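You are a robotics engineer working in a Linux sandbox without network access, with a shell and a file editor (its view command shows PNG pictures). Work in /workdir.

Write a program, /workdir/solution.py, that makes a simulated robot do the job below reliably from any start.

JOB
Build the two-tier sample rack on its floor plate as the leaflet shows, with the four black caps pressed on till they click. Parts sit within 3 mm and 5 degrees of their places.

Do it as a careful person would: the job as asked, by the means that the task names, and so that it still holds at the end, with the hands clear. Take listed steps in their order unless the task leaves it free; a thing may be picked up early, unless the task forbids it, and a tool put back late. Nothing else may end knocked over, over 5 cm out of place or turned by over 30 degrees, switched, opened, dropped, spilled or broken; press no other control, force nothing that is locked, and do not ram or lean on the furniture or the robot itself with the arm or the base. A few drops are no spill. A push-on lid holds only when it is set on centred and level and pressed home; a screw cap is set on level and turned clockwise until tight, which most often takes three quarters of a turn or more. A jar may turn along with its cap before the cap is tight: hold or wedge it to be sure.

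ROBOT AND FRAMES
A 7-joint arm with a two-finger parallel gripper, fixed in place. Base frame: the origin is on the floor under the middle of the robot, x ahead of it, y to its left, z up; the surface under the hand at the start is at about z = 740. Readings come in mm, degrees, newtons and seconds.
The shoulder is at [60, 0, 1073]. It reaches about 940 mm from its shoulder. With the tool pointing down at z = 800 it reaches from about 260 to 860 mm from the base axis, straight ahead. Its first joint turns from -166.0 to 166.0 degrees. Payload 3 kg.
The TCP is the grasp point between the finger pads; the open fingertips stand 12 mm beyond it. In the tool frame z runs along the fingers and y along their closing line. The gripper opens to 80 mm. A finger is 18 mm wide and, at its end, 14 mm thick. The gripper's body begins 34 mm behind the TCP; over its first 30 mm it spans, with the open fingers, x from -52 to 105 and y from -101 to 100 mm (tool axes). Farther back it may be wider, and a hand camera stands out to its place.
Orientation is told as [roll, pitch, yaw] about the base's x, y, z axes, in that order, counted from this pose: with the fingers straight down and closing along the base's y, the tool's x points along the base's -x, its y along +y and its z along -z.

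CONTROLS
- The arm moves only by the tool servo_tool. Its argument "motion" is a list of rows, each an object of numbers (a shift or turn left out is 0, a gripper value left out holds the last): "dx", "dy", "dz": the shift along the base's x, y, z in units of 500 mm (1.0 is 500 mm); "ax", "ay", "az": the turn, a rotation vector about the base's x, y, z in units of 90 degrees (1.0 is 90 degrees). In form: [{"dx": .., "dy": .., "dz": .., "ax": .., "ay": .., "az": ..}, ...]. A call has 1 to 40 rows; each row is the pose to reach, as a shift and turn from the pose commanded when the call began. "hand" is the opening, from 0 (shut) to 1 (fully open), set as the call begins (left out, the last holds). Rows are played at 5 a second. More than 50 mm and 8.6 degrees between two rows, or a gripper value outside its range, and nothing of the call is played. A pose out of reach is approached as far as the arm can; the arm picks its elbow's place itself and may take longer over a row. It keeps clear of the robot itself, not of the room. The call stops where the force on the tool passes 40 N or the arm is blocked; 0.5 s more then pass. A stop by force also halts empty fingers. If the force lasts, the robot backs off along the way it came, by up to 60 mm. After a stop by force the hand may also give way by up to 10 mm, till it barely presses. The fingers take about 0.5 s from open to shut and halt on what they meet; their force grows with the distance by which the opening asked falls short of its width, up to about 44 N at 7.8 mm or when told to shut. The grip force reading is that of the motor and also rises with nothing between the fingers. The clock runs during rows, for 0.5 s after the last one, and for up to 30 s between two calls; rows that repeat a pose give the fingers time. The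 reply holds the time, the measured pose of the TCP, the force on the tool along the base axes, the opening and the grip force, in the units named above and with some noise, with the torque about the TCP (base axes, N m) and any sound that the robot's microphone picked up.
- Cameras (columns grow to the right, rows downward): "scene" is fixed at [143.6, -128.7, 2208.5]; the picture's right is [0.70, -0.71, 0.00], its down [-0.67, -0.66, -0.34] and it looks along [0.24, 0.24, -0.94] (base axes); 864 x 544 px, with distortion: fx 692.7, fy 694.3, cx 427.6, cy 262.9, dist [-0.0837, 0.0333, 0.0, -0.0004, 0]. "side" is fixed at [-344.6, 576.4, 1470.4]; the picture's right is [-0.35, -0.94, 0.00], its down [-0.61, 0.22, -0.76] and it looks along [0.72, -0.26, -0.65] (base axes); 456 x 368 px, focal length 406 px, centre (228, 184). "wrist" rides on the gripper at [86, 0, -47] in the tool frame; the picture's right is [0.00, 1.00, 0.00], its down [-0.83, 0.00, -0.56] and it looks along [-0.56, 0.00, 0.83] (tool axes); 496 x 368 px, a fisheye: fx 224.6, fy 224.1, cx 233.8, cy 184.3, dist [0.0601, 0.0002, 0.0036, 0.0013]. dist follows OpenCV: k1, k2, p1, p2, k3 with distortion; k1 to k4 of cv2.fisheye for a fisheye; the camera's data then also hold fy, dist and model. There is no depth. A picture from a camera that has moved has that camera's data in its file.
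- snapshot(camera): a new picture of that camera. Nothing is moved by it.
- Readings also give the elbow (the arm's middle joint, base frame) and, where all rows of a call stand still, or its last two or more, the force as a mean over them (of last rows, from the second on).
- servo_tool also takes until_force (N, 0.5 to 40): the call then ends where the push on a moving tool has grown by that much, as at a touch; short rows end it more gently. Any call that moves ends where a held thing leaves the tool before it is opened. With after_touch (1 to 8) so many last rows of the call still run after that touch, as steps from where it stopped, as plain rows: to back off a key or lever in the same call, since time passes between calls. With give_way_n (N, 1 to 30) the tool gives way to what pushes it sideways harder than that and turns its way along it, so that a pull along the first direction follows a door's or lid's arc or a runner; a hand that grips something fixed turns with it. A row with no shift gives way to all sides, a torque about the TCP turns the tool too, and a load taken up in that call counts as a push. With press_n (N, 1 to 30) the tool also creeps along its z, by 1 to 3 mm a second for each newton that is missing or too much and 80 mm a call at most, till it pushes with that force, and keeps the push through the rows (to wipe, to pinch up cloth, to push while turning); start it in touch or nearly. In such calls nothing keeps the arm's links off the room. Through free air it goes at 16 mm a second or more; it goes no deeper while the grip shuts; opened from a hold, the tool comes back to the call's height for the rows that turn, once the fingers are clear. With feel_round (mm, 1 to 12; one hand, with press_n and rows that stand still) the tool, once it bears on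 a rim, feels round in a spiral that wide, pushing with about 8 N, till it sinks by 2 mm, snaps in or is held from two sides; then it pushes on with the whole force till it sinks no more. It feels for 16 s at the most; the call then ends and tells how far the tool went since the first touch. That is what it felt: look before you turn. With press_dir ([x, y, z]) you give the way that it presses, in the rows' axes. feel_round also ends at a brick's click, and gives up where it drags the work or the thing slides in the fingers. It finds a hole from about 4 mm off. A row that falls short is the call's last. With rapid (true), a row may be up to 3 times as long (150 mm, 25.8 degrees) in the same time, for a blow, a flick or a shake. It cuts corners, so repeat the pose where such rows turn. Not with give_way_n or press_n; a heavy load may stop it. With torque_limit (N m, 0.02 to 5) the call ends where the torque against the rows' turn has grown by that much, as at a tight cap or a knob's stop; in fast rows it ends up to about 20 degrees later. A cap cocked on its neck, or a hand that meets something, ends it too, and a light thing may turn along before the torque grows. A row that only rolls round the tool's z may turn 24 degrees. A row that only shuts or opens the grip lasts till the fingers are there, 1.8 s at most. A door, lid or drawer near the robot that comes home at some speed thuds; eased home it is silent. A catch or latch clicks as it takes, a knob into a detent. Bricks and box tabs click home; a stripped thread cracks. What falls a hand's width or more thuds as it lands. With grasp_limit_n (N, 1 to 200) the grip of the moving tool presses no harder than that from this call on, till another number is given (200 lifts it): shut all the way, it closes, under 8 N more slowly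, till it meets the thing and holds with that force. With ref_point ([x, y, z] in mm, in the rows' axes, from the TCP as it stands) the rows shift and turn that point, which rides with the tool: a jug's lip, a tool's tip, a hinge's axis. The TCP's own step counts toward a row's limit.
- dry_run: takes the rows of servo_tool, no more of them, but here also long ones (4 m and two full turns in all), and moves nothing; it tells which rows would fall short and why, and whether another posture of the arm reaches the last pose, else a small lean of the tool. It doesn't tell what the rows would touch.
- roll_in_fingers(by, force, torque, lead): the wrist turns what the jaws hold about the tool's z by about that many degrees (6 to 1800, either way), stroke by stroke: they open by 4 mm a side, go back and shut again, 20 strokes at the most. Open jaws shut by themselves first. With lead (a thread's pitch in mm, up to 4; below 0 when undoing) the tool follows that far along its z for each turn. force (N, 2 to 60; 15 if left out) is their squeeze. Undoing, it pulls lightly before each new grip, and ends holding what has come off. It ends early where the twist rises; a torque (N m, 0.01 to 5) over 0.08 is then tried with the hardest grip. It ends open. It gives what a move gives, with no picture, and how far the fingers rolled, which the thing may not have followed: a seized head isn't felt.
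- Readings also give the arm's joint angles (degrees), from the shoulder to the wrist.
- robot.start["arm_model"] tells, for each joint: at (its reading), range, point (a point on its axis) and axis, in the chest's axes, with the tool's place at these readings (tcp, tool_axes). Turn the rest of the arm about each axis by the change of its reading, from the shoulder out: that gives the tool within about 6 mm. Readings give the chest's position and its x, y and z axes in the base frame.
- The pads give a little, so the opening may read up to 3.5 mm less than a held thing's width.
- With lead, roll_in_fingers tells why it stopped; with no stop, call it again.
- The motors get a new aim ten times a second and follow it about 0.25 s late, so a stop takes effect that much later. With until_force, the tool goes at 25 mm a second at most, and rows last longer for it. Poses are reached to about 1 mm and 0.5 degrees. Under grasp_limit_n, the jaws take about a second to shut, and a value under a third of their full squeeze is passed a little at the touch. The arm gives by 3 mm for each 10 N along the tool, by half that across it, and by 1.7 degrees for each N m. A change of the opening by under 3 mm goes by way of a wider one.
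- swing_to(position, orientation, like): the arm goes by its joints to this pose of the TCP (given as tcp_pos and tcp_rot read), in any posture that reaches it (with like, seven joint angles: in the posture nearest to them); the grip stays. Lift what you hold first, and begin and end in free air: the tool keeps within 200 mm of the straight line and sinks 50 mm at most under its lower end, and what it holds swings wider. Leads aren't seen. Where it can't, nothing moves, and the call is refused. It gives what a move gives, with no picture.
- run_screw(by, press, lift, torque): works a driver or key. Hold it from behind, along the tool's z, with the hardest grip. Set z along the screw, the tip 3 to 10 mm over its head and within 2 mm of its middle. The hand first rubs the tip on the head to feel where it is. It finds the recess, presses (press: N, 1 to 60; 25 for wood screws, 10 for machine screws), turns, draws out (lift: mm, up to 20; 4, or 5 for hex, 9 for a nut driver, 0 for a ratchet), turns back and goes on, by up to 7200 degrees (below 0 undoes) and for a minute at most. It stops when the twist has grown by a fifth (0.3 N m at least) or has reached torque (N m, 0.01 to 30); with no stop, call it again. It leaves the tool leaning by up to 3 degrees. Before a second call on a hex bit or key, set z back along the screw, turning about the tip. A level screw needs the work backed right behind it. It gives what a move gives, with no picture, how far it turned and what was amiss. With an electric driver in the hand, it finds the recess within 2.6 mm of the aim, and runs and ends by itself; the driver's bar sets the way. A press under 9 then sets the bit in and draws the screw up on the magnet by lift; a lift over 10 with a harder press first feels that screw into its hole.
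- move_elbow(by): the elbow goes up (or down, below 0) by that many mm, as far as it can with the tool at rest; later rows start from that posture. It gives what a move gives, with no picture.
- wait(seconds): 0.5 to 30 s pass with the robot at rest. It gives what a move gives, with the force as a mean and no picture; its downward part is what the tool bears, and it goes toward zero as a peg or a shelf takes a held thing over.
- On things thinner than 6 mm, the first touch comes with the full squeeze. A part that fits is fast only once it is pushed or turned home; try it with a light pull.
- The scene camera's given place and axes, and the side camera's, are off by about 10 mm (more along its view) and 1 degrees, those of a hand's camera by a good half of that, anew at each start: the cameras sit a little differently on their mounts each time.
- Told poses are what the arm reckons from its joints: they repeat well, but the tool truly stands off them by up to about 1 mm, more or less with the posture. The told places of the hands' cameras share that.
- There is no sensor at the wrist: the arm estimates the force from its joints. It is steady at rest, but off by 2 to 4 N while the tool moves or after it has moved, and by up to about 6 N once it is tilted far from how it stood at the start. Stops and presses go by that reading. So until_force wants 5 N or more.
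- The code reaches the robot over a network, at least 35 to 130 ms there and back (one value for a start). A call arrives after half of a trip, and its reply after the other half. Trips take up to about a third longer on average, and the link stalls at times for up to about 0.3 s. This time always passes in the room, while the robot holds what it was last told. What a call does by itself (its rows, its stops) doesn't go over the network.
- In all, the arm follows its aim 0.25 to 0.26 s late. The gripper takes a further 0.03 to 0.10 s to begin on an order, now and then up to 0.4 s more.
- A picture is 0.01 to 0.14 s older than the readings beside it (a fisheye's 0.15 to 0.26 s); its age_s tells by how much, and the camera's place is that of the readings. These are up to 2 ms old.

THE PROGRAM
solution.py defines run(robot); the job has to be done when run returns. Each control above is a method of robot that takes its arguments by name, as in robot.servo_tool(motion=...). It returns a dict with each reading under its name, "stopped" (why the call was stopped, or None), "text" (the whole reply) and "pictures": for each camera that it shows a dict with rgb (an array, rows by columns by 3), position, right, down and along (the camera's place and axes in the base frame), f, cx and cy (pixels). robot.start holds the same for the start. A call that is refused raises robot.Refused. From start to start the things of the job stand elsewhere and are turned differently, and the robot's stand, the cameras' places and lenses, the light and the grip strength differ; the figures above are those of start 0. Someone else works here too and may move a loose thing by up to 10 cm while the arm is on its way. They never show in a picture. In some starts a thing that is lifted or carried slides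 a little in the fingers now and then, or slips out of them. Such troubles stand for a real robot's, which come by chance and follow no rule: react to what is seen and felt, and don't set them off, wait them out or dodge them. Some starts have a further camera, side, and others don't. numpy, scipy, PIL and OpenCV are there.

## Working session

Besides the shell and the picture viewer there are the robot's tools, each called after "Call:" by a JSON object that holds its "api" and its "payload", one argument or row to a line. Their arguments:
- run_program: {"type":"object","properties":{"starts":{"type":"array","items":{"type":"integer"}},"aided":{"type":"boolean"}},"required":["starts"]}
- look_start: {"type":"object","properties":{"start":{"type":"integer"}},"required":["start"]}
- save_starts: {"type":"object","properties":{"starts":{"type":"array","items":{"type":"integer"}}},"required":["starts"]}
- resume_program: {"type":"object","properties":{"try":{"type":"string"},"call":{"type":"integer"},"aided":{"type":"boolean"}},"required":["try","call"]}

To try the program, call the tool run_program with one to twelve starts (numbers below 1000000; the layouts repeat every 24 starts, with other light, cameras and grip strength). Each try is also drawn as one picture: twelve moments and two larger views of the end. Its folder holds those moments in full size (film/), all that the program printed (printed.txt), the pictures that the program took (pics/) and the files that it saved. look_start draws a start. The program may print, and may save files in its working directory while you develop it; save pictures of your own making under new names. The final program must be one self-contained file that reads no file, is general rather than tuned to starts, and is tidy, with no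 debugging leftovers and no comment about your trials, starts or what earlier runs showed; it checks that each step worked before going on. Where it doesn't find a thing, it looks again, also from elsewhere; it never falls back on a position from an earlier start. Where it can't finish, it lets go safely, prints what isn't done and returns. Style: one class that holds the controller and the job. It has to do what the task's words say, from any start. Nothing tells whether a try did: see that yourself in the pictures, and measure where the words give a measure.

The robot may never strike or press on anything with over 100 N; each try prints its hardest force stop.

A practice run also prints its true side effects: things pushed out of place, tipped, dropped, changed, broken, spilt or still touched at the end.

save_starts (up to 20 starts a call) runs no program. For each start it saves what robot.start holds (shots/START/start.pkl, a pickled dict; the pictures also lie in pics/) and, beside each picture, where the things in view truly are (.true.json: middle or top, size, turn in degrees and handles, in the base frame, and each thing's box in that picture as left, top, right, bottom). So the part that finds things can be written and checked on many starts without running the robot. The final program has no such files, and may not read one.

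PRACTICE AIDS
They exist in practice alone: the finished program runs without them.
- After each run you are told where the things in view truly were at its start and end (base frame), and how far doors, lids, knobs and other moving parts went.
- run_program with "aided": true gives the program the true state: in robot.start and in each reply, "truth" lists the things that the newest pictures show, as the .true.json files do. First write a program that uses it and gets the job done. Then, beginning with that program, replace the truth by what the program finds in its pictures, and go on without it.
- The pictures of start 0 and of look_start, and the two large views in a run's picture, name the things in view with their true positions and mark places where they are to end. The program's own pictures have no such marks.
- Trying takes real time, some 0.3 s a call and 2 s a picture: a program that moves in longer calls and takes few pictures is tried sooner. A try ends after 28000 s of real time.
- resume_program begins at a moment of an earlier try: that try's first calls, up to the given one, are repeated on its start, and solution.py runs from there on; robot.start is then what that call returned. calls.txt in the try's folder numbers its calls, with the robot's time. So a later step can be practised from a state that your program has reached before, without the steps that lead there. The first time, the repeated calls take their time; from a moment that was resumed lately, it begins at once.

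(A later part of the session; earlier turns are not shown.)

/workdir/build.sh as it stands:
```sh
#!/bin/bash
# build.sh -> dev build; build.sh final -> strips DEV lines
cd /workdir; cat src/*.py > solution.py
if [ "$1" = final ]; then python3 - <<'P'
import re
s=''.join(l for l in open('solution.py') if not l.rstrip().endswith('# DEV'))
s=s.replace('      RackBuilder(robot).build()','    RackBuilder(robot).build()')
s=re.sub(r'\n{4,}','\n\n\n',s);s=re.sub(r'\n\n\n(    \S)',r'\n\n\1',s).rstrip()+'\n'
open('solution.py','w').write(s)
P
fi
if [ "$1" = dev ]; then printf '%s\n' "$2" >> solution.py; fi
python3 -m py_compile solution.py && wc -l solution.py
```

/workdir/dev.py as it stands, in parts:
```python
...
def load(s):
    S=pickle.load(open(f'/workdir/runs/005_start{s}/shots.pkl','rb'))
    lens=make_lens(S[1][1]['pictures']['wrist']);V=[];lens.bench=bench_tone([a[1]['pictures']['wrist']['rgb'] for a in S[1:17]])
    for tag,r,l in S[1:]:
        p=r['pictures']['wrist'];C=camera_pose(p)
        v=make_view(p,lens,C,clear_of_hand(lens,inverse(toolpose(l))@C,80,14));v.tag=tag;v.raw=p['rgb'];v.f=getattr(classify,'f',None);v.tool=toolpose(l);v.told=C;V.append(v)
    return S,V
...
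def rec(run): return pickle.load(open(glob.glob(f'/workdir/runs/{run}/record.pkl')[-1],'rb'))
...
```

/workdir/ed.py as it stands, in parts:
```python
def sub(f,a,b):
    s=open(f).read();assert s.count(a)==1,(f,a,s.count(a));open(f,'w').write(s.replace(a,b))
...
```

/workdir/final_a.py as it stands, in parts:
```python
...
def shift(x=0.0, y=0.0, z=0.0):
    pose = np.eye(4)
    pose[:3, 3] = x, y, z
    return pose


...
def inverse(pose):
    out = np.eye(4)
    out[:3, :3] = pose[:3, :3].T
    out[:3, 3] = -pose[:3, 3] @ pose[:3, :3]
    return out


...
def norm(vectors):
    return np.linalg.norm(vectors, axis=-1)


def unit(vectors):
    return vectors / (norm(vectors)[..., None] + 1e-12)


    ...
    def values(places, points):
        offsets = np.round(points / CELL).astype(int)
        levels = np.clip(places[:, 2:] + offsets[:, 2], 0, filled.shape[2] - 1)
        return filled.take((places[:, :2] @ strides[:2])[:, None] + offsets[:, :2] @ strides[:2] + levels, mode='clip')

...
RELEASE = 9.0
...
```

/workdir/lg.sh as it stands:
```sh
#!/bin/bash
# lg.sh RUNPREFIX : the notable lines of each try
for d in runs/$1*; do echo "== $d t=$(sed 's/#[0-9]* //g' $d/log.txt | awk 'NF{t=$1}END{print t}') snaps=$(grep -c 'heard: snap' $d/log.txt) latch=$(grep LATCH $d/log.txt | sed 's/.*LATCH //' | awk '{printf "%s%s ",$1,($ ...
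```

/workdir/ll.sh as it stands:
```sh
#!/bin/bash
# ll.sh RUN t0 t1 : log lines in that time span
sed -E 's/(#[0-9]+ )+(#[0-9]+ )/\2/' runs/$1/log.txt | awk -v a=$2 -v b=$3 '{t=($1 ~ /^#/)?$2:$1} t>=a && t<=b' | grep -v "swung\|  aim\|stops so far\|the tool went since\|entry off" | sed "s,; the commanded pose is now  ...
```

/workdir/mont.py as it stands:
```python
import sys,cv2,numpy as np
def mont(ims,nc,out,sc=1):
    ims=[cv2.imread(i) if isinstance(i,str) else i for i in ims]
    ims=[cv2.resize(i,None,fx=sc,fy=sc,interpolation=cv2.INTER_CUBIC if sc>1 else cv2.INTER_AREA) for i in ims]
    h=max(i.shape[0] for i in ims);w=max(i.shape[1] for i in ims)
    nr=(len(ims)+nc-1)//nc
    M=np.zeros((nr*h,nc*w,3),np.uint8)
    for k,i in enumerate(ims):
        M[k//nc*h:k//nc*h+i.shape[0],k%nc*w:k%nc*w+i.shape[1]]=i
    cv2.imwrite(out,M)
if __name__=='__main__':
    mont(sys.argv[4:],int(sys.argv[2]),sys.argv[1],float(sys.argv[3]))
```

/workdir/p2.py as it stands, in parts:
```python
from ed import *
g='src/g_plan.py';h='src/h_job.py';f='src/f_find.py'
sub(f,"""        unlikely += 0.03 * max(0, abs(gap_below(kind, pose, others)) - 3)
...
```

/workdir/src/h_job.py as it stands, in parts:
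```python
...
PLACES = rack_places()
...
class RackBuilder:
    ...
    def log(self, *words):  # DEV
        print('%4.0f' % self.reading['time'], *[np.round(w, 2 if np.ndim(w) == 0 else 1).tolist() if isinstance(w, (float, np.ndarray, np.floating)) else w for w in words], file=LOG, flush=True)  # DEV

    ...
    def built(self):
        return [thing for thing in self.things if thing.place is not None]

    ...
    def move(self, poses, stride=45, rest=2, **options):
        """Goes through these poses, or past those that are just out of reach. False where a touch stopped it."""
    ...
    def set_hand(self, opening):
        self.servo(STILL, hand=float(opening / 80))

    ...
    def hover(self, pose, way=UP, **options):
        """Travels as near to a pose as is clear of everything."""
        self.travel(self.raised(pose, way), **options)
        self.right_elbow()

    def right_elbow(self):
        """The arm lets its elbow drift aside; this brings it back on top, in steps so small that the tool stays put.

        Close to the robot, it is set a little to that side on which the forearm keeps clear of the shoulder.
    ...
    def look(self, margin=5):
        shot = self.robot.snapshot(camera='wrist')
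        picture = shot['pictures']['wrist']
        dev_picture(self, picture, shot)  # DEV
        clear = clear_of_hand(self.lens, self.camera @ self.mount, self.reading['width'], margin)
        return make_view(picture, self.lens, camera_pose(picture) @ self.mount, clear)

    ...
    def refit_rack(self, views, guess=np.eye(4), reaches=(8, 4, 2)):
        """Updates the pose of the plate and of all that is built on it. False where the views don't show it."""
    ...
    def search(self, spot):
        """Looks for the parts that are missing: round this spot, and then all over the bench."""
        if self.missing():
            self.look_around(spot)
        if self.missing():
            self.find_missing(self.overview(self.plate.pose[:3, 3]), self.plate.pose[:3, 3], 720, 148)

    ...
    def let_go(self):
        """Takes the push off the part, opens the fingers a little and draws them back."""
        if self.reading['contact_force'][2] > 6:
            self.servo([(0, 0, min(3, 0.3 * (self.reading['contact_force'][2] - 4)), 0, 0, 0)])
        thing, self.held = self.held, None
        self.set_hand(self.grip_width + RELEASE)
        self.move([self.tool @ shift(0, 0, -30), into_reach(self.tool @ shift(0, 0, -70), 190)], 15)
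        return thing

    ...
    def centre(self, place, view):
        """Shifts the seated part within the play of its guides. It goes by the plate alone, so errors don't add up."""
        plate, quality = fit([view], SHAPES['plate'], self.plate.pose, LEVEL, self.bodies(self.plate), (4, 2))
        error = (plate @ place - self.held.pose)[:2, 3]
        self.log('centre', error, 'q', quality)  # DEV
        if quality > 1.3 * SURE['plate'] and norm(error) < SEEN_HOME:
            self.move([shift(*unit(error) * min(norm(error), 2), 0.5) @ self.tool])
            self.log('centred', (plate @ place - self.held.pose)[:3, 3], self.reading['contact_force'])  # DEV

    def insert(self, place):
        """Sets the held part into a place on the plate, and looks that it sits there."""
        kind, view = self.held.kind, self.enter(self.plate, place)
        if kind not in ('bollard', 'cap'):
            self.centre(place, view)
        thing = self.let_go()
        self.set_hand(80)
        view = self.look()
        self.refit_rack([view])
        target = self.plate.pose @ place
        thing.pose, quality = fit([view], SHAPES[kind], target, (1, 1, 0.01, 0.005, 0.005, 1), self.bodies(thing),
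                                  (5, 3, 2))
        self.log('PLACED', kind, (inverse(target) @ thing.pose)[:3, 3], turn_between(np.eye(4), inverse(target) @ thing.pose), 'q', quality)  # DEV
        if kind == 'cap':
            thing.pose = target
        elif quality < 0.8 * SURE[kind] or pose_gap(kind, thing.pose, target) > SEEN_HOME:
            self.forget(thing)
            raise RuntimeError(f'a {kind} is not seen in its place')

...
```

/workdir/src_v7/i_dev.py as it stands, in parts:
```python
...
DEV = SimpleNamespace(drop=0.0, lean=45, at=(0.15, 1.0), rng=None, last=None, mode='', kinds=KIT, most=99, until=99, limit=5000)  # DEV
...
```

```bash
cd /workdir; cat > ev5.py <<'E'
from dev import *
D=pickle.load(open('ev2.pkl','rb'));rows=[]
for d in sorted(glob.glob('runs/03[346]*')):
    run=d[5:]
    if run not in D: continue
    R=rec(run);st={};last={}
    for l in open(d+'/log.txt'):
        for m in re.findall(r'#(\d+)',l): idx=int(m)
        vec=lambda s:np.array(eval(s))
        for key,pat in dict(off=r'width .* off (\[.*?\])',centre=r' centre (\[.*?\])',centred=r' centred (\[.*?\])',seat=r' seat (\[.*?\])',rack=r'rack by (\[.*?\])',hand=r'in hand by (\[.*?\])').items():
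            m=re.search(pat,l)
            if m: st[key]=vec(m[1])
        if 'PLACED bar' in l:
            r=R[idx-1];n=r['held'].index(True);p=r['things'][n][1];P=[q for kk,q,_ in r['things'] if kk=='plate'][0]
            loc=(inverse(P)@p)[:3,3];num=min(range(20),key=lambda m:norm(PLACES[m][1][:3,3]+(0,0,50)-loc));T=r['tool']
            ax=unit((inverse(P)@T)[:2,:2].T);bx=unit(T[:2,:2].T)
            last[num]=np.r_[ax@D[run][0][num,:2],ax@D[run][0][num,2:4],bx@st['centre'],bx@st['centred'][:2],st['off'][:2],ax@st['seat'][:2]*0+st['seat'][:2],st['seat'][2],st['hand'][2],num>10,num in(6,13)]
    rows+=last.values()
A=np.array(rows);N='ownx owny truex truey cx cy rx ry offx offy sx sy sz hz upper mid'.split()
for i,n in enumerate(N):
    ok=~np.isnan(A[:,i]);t=ok&~np.isnan(A[:,2])
    print(n.ljust(6),'mean %.2f sd %.2f'%(A[ok,i].mean(),A[ok,i].std()),'corr ownx %.2f truex %.2f | owny %.2f truey %.2f'%(np.corrcoef(A[ok,i],A[ok,0])[0,1],np.corrcoef(A[t,i],A[t,2])[0,1],np.corrcoef(A[ok,i],A[ok,1])[0,1],np.corrcoef(A[t,i],A[t,3])[0,1]))
E
python3 ev5.py; W=230 ./ll.sh 036_start1003 660 725; grep swung runs/036_start1003/log.txt | awk '{t=($1 ~ /^#/)?$2:$1} t>620 && t<740' | cut -c1-130
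```

```text
ownx   mean 0.82 sd 0.77 corr ownx 1.00 truex 0.86 | owny -0.15 truey -0.09
owny   mean -0.14 sd 0.60 corr ownx -0.15 truex -0.19 | owny 1.00 truey 0.67
truex  mean 0.54 sd 0.80 corr ownx 0.86 truex 1.00 | owny -0.19 truey -0.20
truey  mean 0.15 sd 0.59 corr ownx -0.09 truex -0.20 | owny 0.67 truey 1.00
cx     mean 0.65 sd 0.61 corr ownx 0.16 truex -0.05 | owny 0.05 truey 0.02
cy     mean 0.06 sd 0.55 corr ownx 0.03 truex -0.10 | owny 0.10 truey 0.33
rx     mean -0.31 sd 0.51 corr ownx -0.60 truex -0.54 | owny 0.04 truey -0.08
ry     mean -0.12 sd 0.36 corr ownx -0.21 truex -0.18 | owny -0.42 truey -0.27
offx   mean -0.06 sd 0.37 corr ownx 0.03 truex 0.19 | owny -0.05 truey -0.10
offy   mean 0.03 sd 0.36 corr ownx -0.10 truex -0.07 | owny -0.05 truey -0.16
sx     mean -0.02 sd 0.38 corr ownx 0.03 truex 0.08 | owny -0.03 truey -0.06
sy     mean 0.10 sd 0.56 corr ownx 0.08 truex 0.04 | owny 0.03 truey -0.04
sz     mean 0.01 sd 1.04 corr ownx 0.24 truex -0.08 | owny -0.07 truey 0.10
hz     mean -0.01 sd 0.82 corr ownx -0.01 truex 0.25 | owny -0.10 truey -0.28
upper  mean 0.50 sd 0.50 corr ownx -0.37 truex -0.19 | owny 0.16 truey 0.13
mid    mean 0.33 sd 0.47 corr ownx 0.10 truex 0.03 | owny -0.04 truey 0.05
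#70  660 refit beam None [315,-72,740] by 0.21 q 0.8
 666 width 11 off [0.0,0.4,0.2] [0.6,2.0,0.5]
#71  671 in hand by [0.0,-0.3,-0.9] [-0.0,-0.6,0.1] q 0.83
 671 rack by [-1.0,0.0,-0.0] 0.05 q 0.82
 680 seat [-0.5,-0.3,0.7] [0.3,1.2,1.5]
 680 centre [-0.2,1.0] q 0.45
#72  685 rack by [0.2,0.1,0.0] 0.03 q 0.76
 685 PLACED beam [0.3,-0.0,0.0] [-0.0,-0.0,-0.2] q 0.83
 685 PICK bar tilt 0.0 [745,-32,754,-0.0,-0.0,-3.5] grasp [-0.0,-0.0,14] open 44 cost 0.15
 690   >> row 16 (row 16: joint 1 at its end (1 is at the shoulder); short by 27 mm and 8.0 degrees) [689,-360,863] 43
 690 TROUBLE a pose was out of reach 
 695   >> row 1 (row 1: joint 1 at its end (1 is at the shoulder); short by 3.0 mm and 5.0 degrees) [690,-358,905] 79
 696   >> row 1 (row 1: joint 1 at its end (1 is at the shoulder); short by 3.0 mm and 5.0 degrees) [691,-357,906] 79
 697   >> row 1 (row 1: joint 1 at its end (1 is at the shoulder); short by 4.0 mm and 7.0 degrees) [692,-357,906] 79
 697   >> row 1 (row 1: joint 1 at its end (1 is at the shoulder); short by 4.0 mm and 6.0 degrees) [693,-357,907] 79
 698   >> row 1 (row 1: joint 1 at its end (1 is at the shoulder); short by 4.0 mm and 6.0 degrees) [693,-357,907] 79
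 699   >> row 1 (row 1: joint 1 at its end (1 is at the shoulder); short by 4.0 mm and 6.0 degrees) [694,-356,908] 79
 700   >> row 1 (row 1: joint 1 at its end (1 is at the shoulder); short by 4.0 mm and 6.0 degrees) [695,-355,908] 79
 700 TROUBLE a pose was out of reach 
 701   >> row 3 (row 3: joint 1 at its end (1 is at the shoulder); short by 10 mm and 0.0 degrees) [695,-354,928] 79
 702   >> row 2 (row 2: joint 1 at its end (1 is at the shoulder); short by 10 mm and 0.0 degrees) [696,-353,938] 79
 655 swung 65.96 to 58.78 [-29.0, -30.7, 22.3, 172.1, 18.6, 38.3, -114.4] in 2.1
 694 swung 168.23 to 168.28 [-163.8, -85.1, 90.5, 76.4, 85.0, 91.0, -36.9] in 0.8
 710 swung 163.38 to -1.27 [-29.5, 39.5, 0.5, 80.1, -0.1, 60.4, 5.7] in 7.6
 739 swung 112.52 to -0.18 [-53.0, 22.0, 0.4, 128.4, -0.7, 29.7, 57.6] in 2.9
```

```bash
cd /workdir; python3 - <<'E'
from ed import *
f='src/h_job.py'
sub(f,'''            self.move([shift(*unit(error) * min(norm(error), 2), 0.5) @ self.tool])
''','''            aim = shift(*unit(error) * min(norm(error), 2), 0.5) @ self.tool
            for _ in range(3):
                self.move([aim])
                self.log('  rest', (aim - self.tool)[:3, 3])  # DEV
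                if norm((aim - self.tool)[:2, 3]) < 0.35:
                    break
''')
sub(f,'''        self.set_hand(self.grip_width + RELEASE)
''','''        before = self.tool  # DEV
        self.set_hand(self.grip_width + RELEASE)
        self.log('  crept', (self.tool - before)[:3, 3])  # DEV
''')
sub(f,'''        view = self.look()
        self.refit_rack([view])
        target = self.plate.pose @ place
''','''        self.right_elbow()
        view = self.look()
        self.refit_rack([view])
        target = self.plate.pose @ place
''')
E
./build.sh dev 'DEV.limit=3500'; W=200 ./ll.sh 036_start1004 605 632;  python3 pv.py 036_start1004 70 61
```

```text
2132 solution.py
 610 width 11 off [0.5,0.5,0.5] [-0.4,-0.5,-0.6]
#70  615 FAR DOWN 0.26 0.69 17
 615 in hand by [-1.2,1.0,17] [-0.0,-5.7,0.7] q 0.69
 615 hold 0.74 0.75 2.08
 615 rack by [-0.5,-1.5,-0.0] 0.26 q 0.62
#71  617 in hand by [0.0,0.1,1.3] [0.0,-1.9,-0.0] q 0.55
 617 hold 0.58 0.63 4.59
 617 rack by [0.5,1.0,-0.0] -0.04 q 0.64
#72  619 in hand by [0.0,0.2,-0.1] [0.0,-0.2,-0.0] q 0.6
 619 hold 0.62 0.69 4.09
 619 rack by [-0.0,0.1,-0.0] -0.01 q 0.63
 626 seat [-0.5,-0.1,-2.2] [0.5,-0.7,1.9]
 626 centre [0.6,0.8] q 0.56
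 627 centred [-0.0,0.2,2.4] [-0.4,-0.7,0.7]
```

View /workdir/v/a.png

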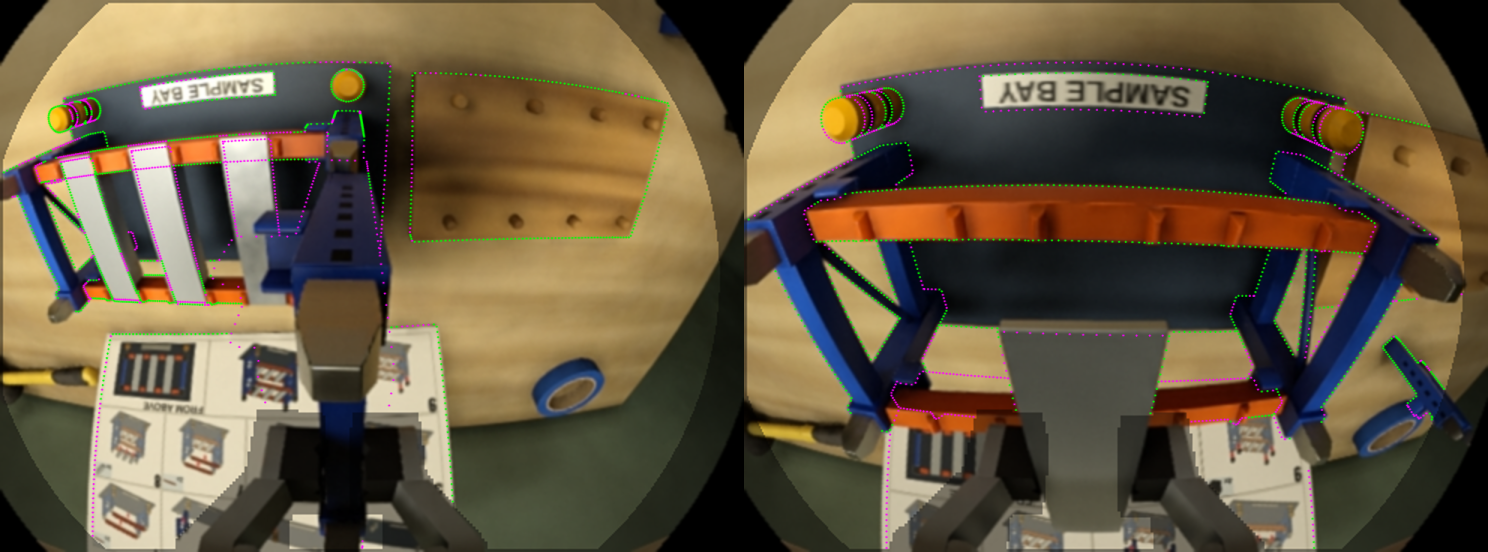

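Call:
{"api": "run_program", "payload": {
  "starts": [1005,1006,1007,1008,1009,1010]
}}

```text
start 1005: the program ran to its end; ended at 958 s after 514 calls; force stops 0; side effects: none; picture: runs/037_start1005/film.png
truly, at the start (base frame, mm): rack floor plate middle [580.0, -91.0, 756.0], turned -78.0 degrees; end frame middle [510.0, 158.0, 815.0], turned 175.0 degrees; end frame middle [582.0, 367.0, 800.0], turned -69.0 degrees; rack beam middle [424.0, -1.0, 751.0], turned -86.0 degrees; rack beam middle [401.0, -224.0, 751.0], turned -80.0 degrees; deck bar middle [535.0, -289.0, 748.0], turned 105.0 degrees; deck bar middle [701.0, -462.0, 748.0], turned -36.0 degrees; deck bar middle [578.0, -510.0, 748.0], turned 8.0 degrees; end frame middle [664.0, 143.0, 800.0], turned 176.0 degrees; end frame middle [319.0, 232.0, 800.0], turned -9.0 degrees; rack beam middle [360.0, -10.0, 751.0], turned -78.0 degrees; rack beam middle [312.0, -235.0, 751.0], turned -80.0 degrees; deck bar middle [381.0, -410.0, 748.0], turned -77.0 degrees; deck bar middle [574.0, -375.0, 748.0], turned 112.0 degrees; deck bar middle [431.0, -534.0, 748.0], turned -165.0 degrees; guard bollard middle [406.0, 156.0, 763.0], turned 106.0 degrees
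truly, at the end (base frame, mm): rack floor plate middle [580.0, -91.0, 756.0], turned -78.0 degrees; end frame middle [610.0, -190.0, 811.0], turned 102.0 degrees; end frame middle [568.0, 12.0, 811.0], turned -78.0 degrees; rack beam middle [540.0, -99.0, 930.0], turned -78.0 degrees; rack beam middle [540.0, -99.0, 830.0], turned -78.0 degrees; deck bar middle [602.0, -145.0, 931.0], turned 102.0 degrees; deck bar middle [578.0, -32.0, 931.0], turned -78.0 degrees; deck bar middle [590.0, -89.0, 931.0], turned 102.0 degrees; end frame middle [568.0, 13.0, 911.0], turned -78.0 degrees; end frame middle [610.0, -190.0, 911.0], turned 102.0 degrees; rack beam middle [638.0, -79.0, 830.0], turned -78.0 degrees; rack beam middle [638.0, -80.0, 930.0], turned -78.0 degrees; deck bar middle [600.0, -146.0, 831.0], turned -78.0 degrees; deck bar middle [589.0, -89.0, 831.0], turned 101.0 degrees; deck bar middle [576.0, -32.0, 831.0], turned -79.0 degrees; guard bollard middle [489.0, 3.0, 774.0], turned 118.0 degrees
Setback: the fingers did not get round a beam.
The rack is built.

start 1006: the program ran to its end; ended at 1288 s after 609 calls; force stops 0; side effects: none; picture: runs/037_start1006/film.png
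truly, at the start (base frame, mm): rack floor plate middle [521.0, 435.0, 756.0], turned 135.0 degrees; end frame middle [65.0, 676.0, 800.0], turned 170.0 degrees; end frame middle [377.0, 406.0, 800.0], turned 45.0 degrees; rack beam middle [275.0, 438.0, 751.0], turned -46.0 degrees; rack beam middle [481.0, 238.0, 751.0], turned -18.0 degrees; deck bar middle [676.0, 295.0, 748.0], turned -54.0 degrees; deck bar middle [720.0, 251.0, 748.0], turned -43.0 degrees; deck bar middle [843.0, 253.0, 748.0], turned -25.0 degrees; end frame middle [252.0, 575.0, 808.0], turned 83.0 degrees; end frame middle [238.0, 764.0, 808.0], turned 76.0 degrees; rack beam middle [113.0, 485.0, 751.0], turned -61.0 degrees; rack beam middle [384.0, 167.0, 751.0], turned -48.0 degrees; deck bar middle [617.0, 109.0, 748.0], turned 146.0 degrees; deck bar middle [675.0, -7.0, 748.0], turned 5.0 degrees; deck bar middle [766.0, 102.0, 748.0], turned -62.0 degrees; guard bollard middle [270.0, 373.0, 763.0], turned -33.0 degrees
truly, at the end (base frame, mm): rack floor plate middle [521.0, 435.0, 756.0], turned 135.0 degrees; end frame middle [441.0, 502.0, 811.0], turned -45.0 degrees; end frame middle [587.0, 354.0, 811.0], turned 135.0 degrees; rack beam middle [550.0, 463.0, 830.0], turned -45.0 degrees; rack beam middle [479.0, 393.0, 830.0], turned -45.0 degrees; deck bar middle [555.0, 387.0, 831.0], turned -45.0 degrees; deck bar middle [555.0, 386.0, 931.0], turned -46.0 degrees; deck bar middle [475.0, 469.0, 931.0], turned -46.0 degrees; end frame middle [588.0, 355.0, 911.0], turned 135.0 degrees; end frame middle [441.0, 501.0, 911.0], turned -46.0 degrees; rack beam middle [550.0, 463.0, 930.0], turned -45.0 degrees; rack beam middle [480.0, 392.0, 930.0], turned -45.0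 degrees; deck bar middle [515.0, 428.0, 831.0], turned 135.0 degrees; deck bar middle [473.0, 470.0, 831.0], turned -46.0 degrees; deck bar middle [515.0, 427.0, 931.0], turned -46.0 degrees; guard bollard middle [494.0, 563.0, 774.0], turned -5.0 degrees
Setback: the fingers did not get round a bar.
The rack is built.

start 1007: the program ran to its end; ended at 994 s after 524 calls; force stops 0; side effects: none; picture: runs/037_start1007/film.png
truly, at the start (base frame, mm): rack floor plate middle [490.0, -100.0, 756.0], turned -90.0 degrees; end frame middle [503.0, 99.0, 808.0], turned 56.0 degrees; end frame middle [521.0, 179.0, 815.0], turned -91.0 degrees; rack beam middle [298.0, -73.0, 751.0], turned -95.0 degrees; rack beam middle [386.0, -209.0, 751.0], turned 90.0 degrees; deck bar middle [540.0, -293.0, 748.0], turned -99.0 degrees; deck bar middle [649.0, -267.0, 748.0], turned -179.0 degrees; deck bar middle [622.0, -397.0, 748.0], turned 11.0 degrees; end frame middle [491.0, 383.0, 800.0], turned -78.0 degrees; end frame middle [523.0, 303.0, 815.0], turned -91.0 degrees; rack beam middle [253.0, -21.0, 751.0], turned -92.0 degrees; rack beam middle [318.0, -304.0, 751.0], turned 100.0 degrees; deck bar middle [468.0, -529.0, 748.0], turned -10.0 degrees; deck bar middle [393.0, -420.0, 748.0], turned -6.0 degrees; deck bar middle [359.0, -546.0, 748.0], turned 65.0 degrees; guard bollard middle [373.0, 444.0, 763.0], turned 102.0 degrees
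truly, at the end (base frame, mm): rack floor plate middle [490.0, -100.0, 756.0], turned -90.0 degrees; end frame middle [501.0, -203.0, 811.0], turned 90.0 degrees; end frame middle [501.0, 4.0, 811.0], turned -90.0 degrees; rack beam middle [451.0, -100.0, 830.0], turned -90.0 degrees; rack beam middle [552.0, -100.0, 930.0], turned 90.0 degrees; deck bar middle [501.0, -158.0, 931.0], turned -90.0 degrees; deck bar middle [501.0, -100.0, 831.0], turned -90.0 degrees; deck bar middle [501.0, -42.0, 831.0], turned 90.0 degrees; end frame middle [501.0, -204.0, 911.0], turned 90.0 degrees; end frame middle [501.0, 4.0, 911.0], turned -90.0 degrees; rack beam middle [452.0, -100.0, 930.0], turned 90.0 degrees; rack beam middle [551.0, -100.0, 830.0], turned 90.0 degrees; deck bar middle [501.0, -42.0, 931.0], turned 90.0 degrees; deck bar middle [502.0, -158.0, 831.0], turned 91.0 degrees; deck bar middle [500.0, -100.0, 931.0], turned 90.0 degrees; guard bollard middle [421.0, -210.0, 774.0], turned 20.0 degrees
The rack is built.

start 1008: the program ran to its end; ended at 1052 s after 553 calls; force stops 0; side effects: none; picture: runs/037_start1008/film.png
truly, at the start (base frame, mm): rack floor plate middle [526.0, 314.0, 756.0], turned -51.0 degrees; end frame middle [389.0, 481.0, 815.0], turned -45.0 degrees; end frame middle [345.0, 525.0, 815.0], turned -45.0 degrees; rack beam middle [341.0, 284.0, 751.0], turned -35.0 degrees; rack beam middle [507.0, 115.0, 751.0], turned -35.0 degrees; deck bar middle [779.0, 253.0, 748.0], turned 76.0 degrees; deck bar middle [746.0, 133.0, 748.0], turned -128.0 degrees; deck bar middle [693.0, -84.0, 748.0], turned -28.0 degrees; end frame middle [156.0, 388.0, 800.0], turned 56.0 degrees; end frame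 middle [354.0, 649.0, 808.0], turned 126.0 degrees; rack beam middle [312.0, 241.0, 751.0], turned -44.0 degrees; rack beam middle [484.0, 33.0, 751.0], turned -47.0 degrees; deck bar middle [737.0, -168.0, 748.0], turned -31.0 degrees; deck bar middle [668.0, 32.0, 748.0], turned 172.0 degrees; deck bar middle [874.0, 0.0, 748.0], turned -176.0 degrees; guard bollard middle [546.0, 475.0, 763.0], turned -49.0 degrees
truly, at the end (base frame, mm): rack floor plate middle [526.0, 314.0, 756.0], turned -51.0 degrees; end frame middle [469.0, 401.0, 811.0], turned -51.0 degrees; end frame middle [599.0, 240.0, 811.0], turned 129.0 degrees; rack beam middle [494.0, 290.0, 830.0], turned -51.0 degrees; rack beam middle [496.0, 289.0, 930.0], turned -51.0 degrees; deck bar middle [534.0, 321.0, 831.0], turned 129.0 degrees; deck bar middle [498.0, 366.0, 831.0], turned -51.0 degrees; deck bar middle [533.0, 321.0, 931.0], turned -51.0 degrees; end frame middle [469.0, 401.0, 911.0], turned -51.0 degrees; end frame middle [598.0, 240.0, 911.0], turned 129.0 degrees; rack beam middle [572.0, 352.0, 830.0], turned -51.0 degrees; rack beam middle [573.0, 352.0, 930.0], turned -51.0 degrees; deck bar middle [497.0, 365.0, 931.0], turned -51.0 degrees; deck bar middle [571.0, 276.0, 831.0], turned 128.0 degrees; deck bar middle [570.0, 274.0, 931.0], turned 129.0 degrees; guard bollard middle [403.0, 356.0, 774.0], turned -23.0 degrees
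Setback: a frame slipped out of the fingers.
Setback: a beam slipped out of the fingers.
The rack is built.

start 1009: the program ran to its end; ended at 1144 s after 564 calls; force stops 0; side effects: none; picture: runs/037_start1009/film.png
truly, at the start (base frame, mm): rack floor plate middle [382.0, 453.0, 756.0], turned -45.0 degrees; end frame middle [445.0, 566.0, 800.0], turned 44.0 degrees; end frame middle [272.0, 711.0, 808.0], turned 151.0 degrees; rack beam middle [145.0, 524.0, 751.0], turned -43.0 degrees; rack beam middle [362.0, 251.0, 751.0], turned -42.0 degrees; deck bar middle [535.0, 244.0, 748.0], turned 165.0 degrees; deck bar middle [645.0, 176.0, 748.0], turned -34.0 degrees; deck bar middle [487.0, 310.0, 748.0], turned -45.0 degrees; end frame middle [231.0, 571.0, 808.0], turned 134.0 degrees; end frame middle [112.0, 739.0, 815.0], turned -41.0 degrees; rack beam middle [129.0, 401.0, 751.0], turned 154.0 degrees; rack beam middle [299.0, 259.0, 751.0], turned -44.0 degrees; deck bar middle [771.0, 153.0, 748.0], turned -2.0 degrees; deck bar middle [438.0, 107.0, 748.0], turned 44.0 degrees; deck bar middle [684.0, 34.0, 748.0], turned -83.0 degrees; guard bollard middle [-99.0, 701.0, 763.0], turned 166.0 degrees
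truly, at the end (base frame, mm): rack floor plate middle [382.0, 453.0, 756.0], turned -45.0 degrees; end frame middle [316.0, 533.0, 811.0], turned -45.0 degrees; end frame middle [462.0, 387.0, 811.0], turned 135.0 degrees; rack beam middle [424.0, 495.0, 830.0], turned -45.0 degrees; rack beam middle [425.0, 495.0, 930.0], turned 135.0 degrees; deck bar middle [389.0, 459.0, 831.0], turned 135.0 degrees; deck bar middle [348.0, 500.0, 931.0], turned -45.0 degrees; deck bar middle [430.0, 419.0, 831.0], turned -45.0 degrees; end frame middle [463.0, 387.0, 911.0], turned 135.0 degrees; end frame middle [316.0, 532.0, 911.0], turned -45.0 degrees; rack beam middle [354.0, 424.0, 830.0], turned 135.0 degrees; rack beam middle [354.0, 425.0, 930.0], turned -45.0 degrees; deck bar middle [430.0, 420.0, 931.0], turned -45.0 degrees; deck bar middle [348.0, 500.0, 831.0], turned 135.0 degrees; deck bar middle [389.0, 460.0, 931.0], turned -45.0 degrees; guard bollard middle [255.0, 481.0, 774.0], turned 127.0 degrees
The rack is built.

start 1010: the program ran to its end; ended at 969 s after 498 calls; force stops 0; side effects: none; picture: runs/037_start1010/film.png
truly, at the start (base frame, mm): rack floor plate middle [417.0, 384.0, 756.0], turned -50.0 degrees; end frame middle [318.0, 702.0, 800.0], turned 51.0 degrees; end frame middle [493.0, 538.0, 800.0], turned -142.0 degrees; rack beam middle [245.0, 370.0, 751.0], turned -38.0 degrees; rack beam middle [423.0, 207.0, 751.0], turned -44.0 degrees; deck bar middle [683.0, 313.0, 748.0], turned 66.0 degrees; deck bar middle [571.0, 194.0, 748.0], turned 94.0 degrees; deck bar middle [635.0, 89.0, 748.0], turned 68.0 degrees; end frame middle [134.0, 715.0, 800.0], turned 139.0 degrees; end frame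 middle [245.0, 632.0, 815.0], turned -78.0 degrees; rack beam middle [174.0, 339.0, 751.0], turned -39.0 degrees; rack beam middle [369.0, 164.0, 751.0], turned -24.0 degrees; deck bar middle [821.0, 119.0, 748.0], turned -83.0 degrees; deck bar middle [571.0, -1.0, 748.0], turned 155.0 degrees; deck bar middle [766.0, 183.0, 748.0], turned 141.0 degrees; guard bollard middle [246.0, 767.0, 763.0], turned 62.0 degrees
truly, at the end (base frame, mm): rack floor plate middle [417.0, 384.0, 756.0], turned -50.0 degrees; end frame middle [491.0, 312.0, 811.0], turned 130.0 degrees; end frame middle [358.0, 470.0, 811.0], turned -50.0 degrees; rack beam middle [387.0, 359.0, 930.0], turned -50.0 degrees; rack beam middle [463.0, 423.0, 930.0], turned 130.0 degrees; deck bar middle [387.0, 436.0, 831.0], turned 130.0 degrees; deck bar middle [425.0, 392.0, 831.0], turned 130.0 degrees; deck bar middle [425.0, 390.0, 931.0], turned 130.0 degrees; end frame middle [491.0, 312.0, 911.0], turned 130.0 degrees; end frame middle [359.0, 470.0, 911.0], turned -50.0 degrees; rack beam middle [387.0, 358.0, 830.0], turned -50.0 degrees; rack beam middle [463.0, 423.0, 830.0], turned -50.0 degrees; deck bar middle [462.0, 346.0, 831.0], turned -49.0 degrees; deck bar middle [462.0, 346.0, 931.0], turned 130.0 degrees; deck bar middle [387.0, 435.0, 931.0], turned 130.0 degrees; guard bollard middle [434.0, 256.0, 774.0], turned 12.0 degrees
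Setback: a cap slipped out of the fingers.
The rack is built.
```

```bash
cd /workdir; N=30 W=190 ./lg.sh 037 | grep -v "aside\|found"; export OMP_NUM_THREADS=1; python3 ev2.py runs/037* | cut -c1-60| head -22; sed -i "s/runs\/03\[346\]\*/runs\/'+sys.argv[1]+'*/" ev5.py; python3 ev5.py 037 2>/dev/null | head -8 | cut -c1-45; python3 - <<'E'
import re,glob,numpy as np
for key in('crept','rest'):
    a=np.array([eval(m) for f in glob.glob('/workdir/runs/037*/log.txt') for m in re.findall(key+r' (\[.*?\])',open(f).read())]);print(key,len(a),a.mean(0).round(2),a.std(0).round(2))
E
grep -A4 " centre " runs/037_start1007/log.txt | grep -v "^--\|rack by" | cut -c1-70 | head -40; W=200 ./ll.sh 037_start1005 0 2000 | grep -B4 -A3 TROUBLE
```

```text
== runs/037_start1005 t=958 snaps=4 latch=-0.2 1.0 -0.1  The rack is built.
 630 TROUBLE the fingers did not get round a beam 
== runs/037_start1006 t=1288 snaps=4 latch=1.2 1.1  The rack is built.
 335 TROUBLE the fingers did not get round a bar 
== runs/037_start1007 t=994 snaps=4 latch=0.1 1.2 -0.2  The rack is built.
== runs/037_start1008 t=1052 snaps=4 latch=1.2 0.1 1.5  The rack is built.
  54 DRAG bar [824, 0.5, 772, -0.2, -20, 149] [799, 0.5, 772, -0.2, -20, 149]
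 612 TROUBLE a frame slipped out of the fingers 
 709 TROUBLE a beam slipped out of the fingers 
== runs/037_start1009 t=1144 snaps=4 latch=-0.3 1.4 1.0  The rack is built.
  53 missing {'bollard': 1, 'cap': 1}
== runs/037_start1010 t=969 snaps=4 latch=0.1 1.2 1.4  The rack is built.
 286 TROUBLE a cap slipped out of the fingers 
037_start1005 1 own max 2.8 7 caps 1.2 true max 0.0 plate [ 
037_start1006 -1 own max 2.0 5 caps 3.4 true max 0.0 plate [
037_start1007 1 own max 1.9 11 caps 5.0 true max 0.0 plate [
037_start1008 1 own max 1.5 15 caps 1.5 true max 0.0 plate [
037_start1009 1 own max 1.6 7 caps 1.2 true max 0.0 plate [0
037_start1010 1 own max 2.1 4 caps 1.5 true max 0.0 plate [ 
0 bollard own [0.17 0.23] [0.32 0.48] true [nan nan] [nan na
1 bollard own [0.17 0.28] [0.3  0.33] true [nan nan] [nan na
2 frame   own [0.15 0.29] [0.24 0.37] true [nan nan] [nan na
3 frame   own [0.01 0.1 ] [0.34 0.27] true [nan nan] [nan na
4 beam    own [-0.51  0.23] [0.87 0.55] true [nan nan] [nan 
5 beam    own [0.45 0.33] [0.66 0.87] true [nan nan] [nan na
6 bar     own [ 0.33 -0.54] [0.54 0.41] true [nan nan] [nan 
7 bar     own [ 0.14 -0.69] [0.42 1.16] true [nan nan] [nan 
8 bar     own [ 0.01 -0.16] [0.63 0.99] true [nan nan] [nan 
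9 frame   own [0.05 0.42] [0.47 0.63] true [nan nan] [nan na
10 frame   own [ 0.2  -0.02] [0.13 0.52] true [nan nan] [nan
11 beam    own [0.67 0.73] [0.23 0.72] true [nan nan] [nan n
12 beam    own [0.49 0.66] [0.63 0.53] true [nan nan] [nan n
13 bar     own [0.31 0.11] [0.36 0.3 ] true [nan nan] [nan n
14 bar     own [ 0.12 -0.27] [0.27 0.37] true [nan nan] [nan
15 bar     own [0.42 0.08] [0.28 0.75] true [nan nan] [nan n
ownx   mean 0.24 sd 0.80 corr ownx 1.00 truex
owny   mean -0.22 sd 0.46 corr ownx -0.10 tru
truex  mean nan sd nan corr ownx nan truex na
truey  mean nan sd nan corr ownx nan truex na
cx     mean 0.74 sd 0.55 corr ownx 0.00 truex
cy     mean 0.08 sd 0.54 corr ownx 0.10 truex
rx     mean 0.09 sd 0.36 corr ownx -0.23 true
ry     mean -0.05 sd 0.40 corr ownx 0.13 true
crept 141 [0.01 0.06 0.08] [0.32 0.26 0.3 ]
rest 178 [0.08 0.04 0.09] [0.42 0.4  0.34]
 334 centre [-0.4, -0.4] q 0.79
 335   rest [0.5, 0.5, 0.4]
 336   rest [-0.3, -0.1, -0.6]
 336 centred [-0.3, -0.1, -2.1] [-0.2, -1.2, -3.1]
 338   crept [0.0, 0.0, 0.0]
 402 centre [-0.8, 0.1] q 0.73
 404   rest [-0.4, -0.3, 0.4]
 405   rest [-0.4, -0.0, -0.5]
 406   rest [-0.3, 0.1, 0.0]
 406 centred [-0.4, -0.1, -0.9] [0.1, -2.0, -2.4]
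 437 centre [-0.2, 0.3] q 0.54
 438   crept [0.1, 0.0, 0.0]
 442 PLACED beam [0.1, 0.6, -0.0] [-0.0, 0.0, 0.0] q 0.95
 442 PICK beam tilt 0.0 [246.7, -12.3, 755.0, -0.0, 0.0, 97.2] grasp [
 467 centre [-0.6, 1.1] q 0.89
 469   rest [-0.0, 0.1, 0.0]
 469 centred [-0.1, 0.1, -1.1] [-0.3, -1.0, -1.2]
 470   crept [0.0, 0.0, 0.0]
 478 swung 130.66 to 0.51 [-11.8, -7.7, 0.8, 156.4, -1.7, 31.0, -99.8]
 507 centre [-1.8, -0.3] q 0.64
 508   rest [1.2, -0.0, 0.0]
 510   rest [-0.0, 0.2, 0.2]
 510 centred [-0.0, 0.2, -0.7] [0.3, 0.0, -0.6]
 511   crept [0.1, 0.0, 0.1]
 537 centre [-0.7, 0.3] q 0.78
 539   rest [0.8, 0.1, 0.0]
 540   rest [0.2, -0.6, 0.5]
 541   rest [-0.5, 0.4, -0.5]
 541 centred [-0.5, 0.4, -1.2] [-0.4, -0.6, -0.2]
 569 centre [-1.2, 0.2] q 0.79
 571   rest [0.5, -0.3, 0.2]
 572   rest [0.6, -0.3, 0.3]
 573   rest [-0.9, 0.2, -0.3]
 573 centred [-0.9, 0.2, -1.8] [-1.0, -0.9, -0.1]
 602 centre [-0.2, 0.3] q 0.77
 603   rest [0.1, -0.5, 0.3]
 604   rest [0.3, 0.2, -0.1]
 605   rest [0.3, 0.2, -0.2]
 605 centred [0.3, 0.2, -1.0] [0.1, 0.2, -2.9]
 640 centre [-0.7, -0.2] q 0.9
```

```bash
cd /workdir; export OMP_NUM_THREADS=1 OPENBLAS_NUM_THREADS=1; python3 ev4.py '037*' c.pkl; python3 - <<'E'
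import pickle,numpy as np
np.set_printoptions(suppress=True,precision=2,linewidth=170)
R=pickle.load(open('/workdir/c.pkl','rb'))
for run in sorted({r[0] for r in R}):
    a=np.array([r[2] for r in R if r[0]==run]);print(run[4:],'own',a[:,0].round(1),'seen',a[:,4].round(1),'hx',a[:,7].round(1),'hx2',a[:,11].round(1))
R+=pickle.load(open('/workdir/a.pkl','rb'))+pickle.load(open('/workdir/b.pkl','rb'));A=np.array([r[2] for r in R]);num=np.array([r[1] for r in R])
for n in sorted(set(num)): d=(A[:,0]-A[:,4])[num==n];print(n,'own-seen %.2f %.2f'%(d.mean(),d.std()),'seen %.2f %.2f'%(A[num==n,4].mean(),A[num==n,4].std()),'true-seen %.2f'%np.nanmean((A[:,2]-A[:,4])[num==n]))
print((np.hypot(A[:,4],A[:,5])>1.2).mean(),np.nanstd(A[:,2]-A[:,4]),np.nanstd(A[:,3]-A[:,5]))
E
grep -B12 "PLACED bar" runs/037_start1005/log.txt | head -42 | grep -v "^--\|swung" | cut -c1-110
```

```text
start1005 own [ 0.   2.8  1.3 -0.2  0.2 -0.2] seen [-0.5  1.   0.9  0.3  0.4 -0.2] hx [-1.   2.   0.3  0.5  0.5  2.2] hx2 [-1.2  2.  -0.2  0.2  0.3  1.1]
start1006 own [ 0.7  0.2  0.1  0.2  0.6 -0.4] seen [ 0.  -0.4 -0.6  0.1  0.2 -0.3] hx [ 1.1  0.4  1.2  0.5  0.2 -0.7] hx2 [ 0.4  0.1  0.7  0.4 -0.3 -0.9]
start1007 own [ 0.3 -0.8 -1.5  0.  -0.3 -0.3] seen [-0.6 -1.  -1.5  0.4  0.  -0.1] hx [ 1.2  1.5 -0.5  1.2 -0.   1.7] hx2 [ 0.9  1.5 -0.8  0.7 -0.3  1.2]
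start1008 own [ 1.2 -0.2 -0.7  0.1  0.7  1.2] seen [ 0.3 -0.8 -0.8  0.5  0.3  0.7] hx [ 0.4 -0.1 -0.1 -0.8  0.7  0.4] hx2 [ 0.2 -0.5 -0.6 -1.2  0.5 -0.2]
start1009 own [ 0.9  1.5  0.6 -0.7  0.5 -1.2] seen [-0.3  0.6 -0.6 -0.5  0.5 -0.8] hx [1.  0.6 0.2 0.3 1.9 0.7] hx2 [ 0.8  1.6 -0.3 -0.1  1.3  0.4]
start1010 own [ 0.1  0.6  1.1 -0.  -0.1  0.5] seen [-0.9  0.1 -0.5 -0.4 -0.   0.2] hx [ 0.1  0.2  0.8 -0.1  0.5  0.1] hx2 [-0.2 -0.   0.8 -0.1  0.4 -0.1]
6 own-seen 0.77 0.34 seen 0.44 0.72 true-seen 0.53
7 own-seen 0.38 0.56 seen 0.46 0.71 true-seen 0.27
8 own-seen 0.59 0.47 seen 0.22 0.80 true-seen 0.21
13 own-seen 0.02 0.34 seen 0.29 0.51 true-seen 0.03
14 own-seen 0.02 0.47 seen 0.49 0.56 true-seen 0.15
15 own-seen -0.08 0.52 seen 0.50 0.85 true-seen -0.27
0.18 0.5911612462659602 0.5431138167296373
#43  417 refit bar None [572.6, -376.2, 740.0] by 1.5 q 0.98
 422 width 25.8 off [0.2, 0.2, -0.1] [-0.3, -0.4, 1.1]
#44  427 in hand by [-0.0, 0.0, -1.6] [0.0, 0.0, 0.0] q 0.72
 427 rack by [-0.3, 0.4, 0.0] 0.03 q 0.78
 434 seat [0.6, 0.3, 1.1] [-0.7, -0.1, 3.0]
 434 centre [-0.7, 0.8] q 0.65
 435   rest [0.4, -0.2, -0.2]
 436   rest [0.4, -0.1, -0.2]
 437   rest [0.4, -0.2, -0.2]
 437 centred [0.4, -0.2, -1.8] [0.5, 0.0, 0.3]
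 438   crept [0.0, 0.0, 0.0]
#45  442 rack by [-0.2, -0.1, 0.0] 0.05 q 0.77
 442 PLACED bar [-0.5, 0.3, 0.0] [0.0, 0.0, -0.2] q 0.97
#46  448 refit bar None [431.6, -535.5, 740.0] by 1.17 q 0.81
 455 width 25.8 off [0.4, 0.2, 0.3] [-0.1, 0.6, 1.8]
#47  460 in hand by [0.0, 0.0, -0.0] [-0.0, -0.0, -0.0] q 0.47
 460 rack by [0.2, 0.2, 0.0] -0.08 q 0.79
 467 seat [-0.4, -0.4, 0.0] [-1.3, 1.1, 0.3]
 467 centre [-0.9, 0.5] q 0.83
 468   rest [0.3, -0.2, 0.2]
 469   rest [0.6, 0.3, -0.3]
 470   rest [-0.8, -0.3, -0.1]
 470 centred [-0.8, -0.2, -0.6] [-0.4, 1.4, -2.1]
 472   crept [0.0, 0.0, 0.0]
#48  475 rack by [-0.7, -0.1, -0.0] 0.07 q 0.78
 475 PLACED bar [0.3, 0.9, 0.0] [-0.0, -0.0, -0.3] q 0.97
 475 PICK bar tilt 0.0 [521.0, -52.0, 754.5, -0.0, -0.0, 65.0] grasp [-0.0, -0.0, 14.5] open 44 cost 0.2
#49  480 refit bar None [380.8, -410.4, 740.0] by 0.31 q 0.98
 486 width 25.8 off [0.3, 0.2, 0.1] [-1.7, 1.5, -0.5]
#50  490 in hand by [0.0, -0.0, -0.3] [0.0, -0.0, -0.1] q 0.91
 490 rack by [-0.2, 0.2, 0.0] 0.03 q 0.7
 497 seat [0.3, 0.2, 0.4] [-0.7, -0.2, 1.9]
 497 centre [0.2, -0.1] q 0.8
 498   rest [0.4, -0.1, 0.1]
 499   rest [0.3, -0.1, 0.1]
 499 centred [0.3, -0.0, -0.8] [-0.2, 0.1, -0.2]
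 501   crept [0.0, -0.1, 0.0]
#51  504 rack by [0.2, 0.1, 0.0] 0.02 q 0.69
 504 PLACED bar [0.3, -0.7, 0.0] [0.0, -0.0, 0.3] q 0.97
#74  702 refit bar None [577.8, -509.7, 740.0] by 0.72 q 0.85
```

```bash
cd /workdir; rm -rf src_v8; cp -r src src_v8
./build.sh dev 'DEV.limit=4000; DEV.drop=0.2; DEV.at=(0.75,1.0); DEV.most=3; DEV.lean=10'
```

```text
2132 solution.py
```

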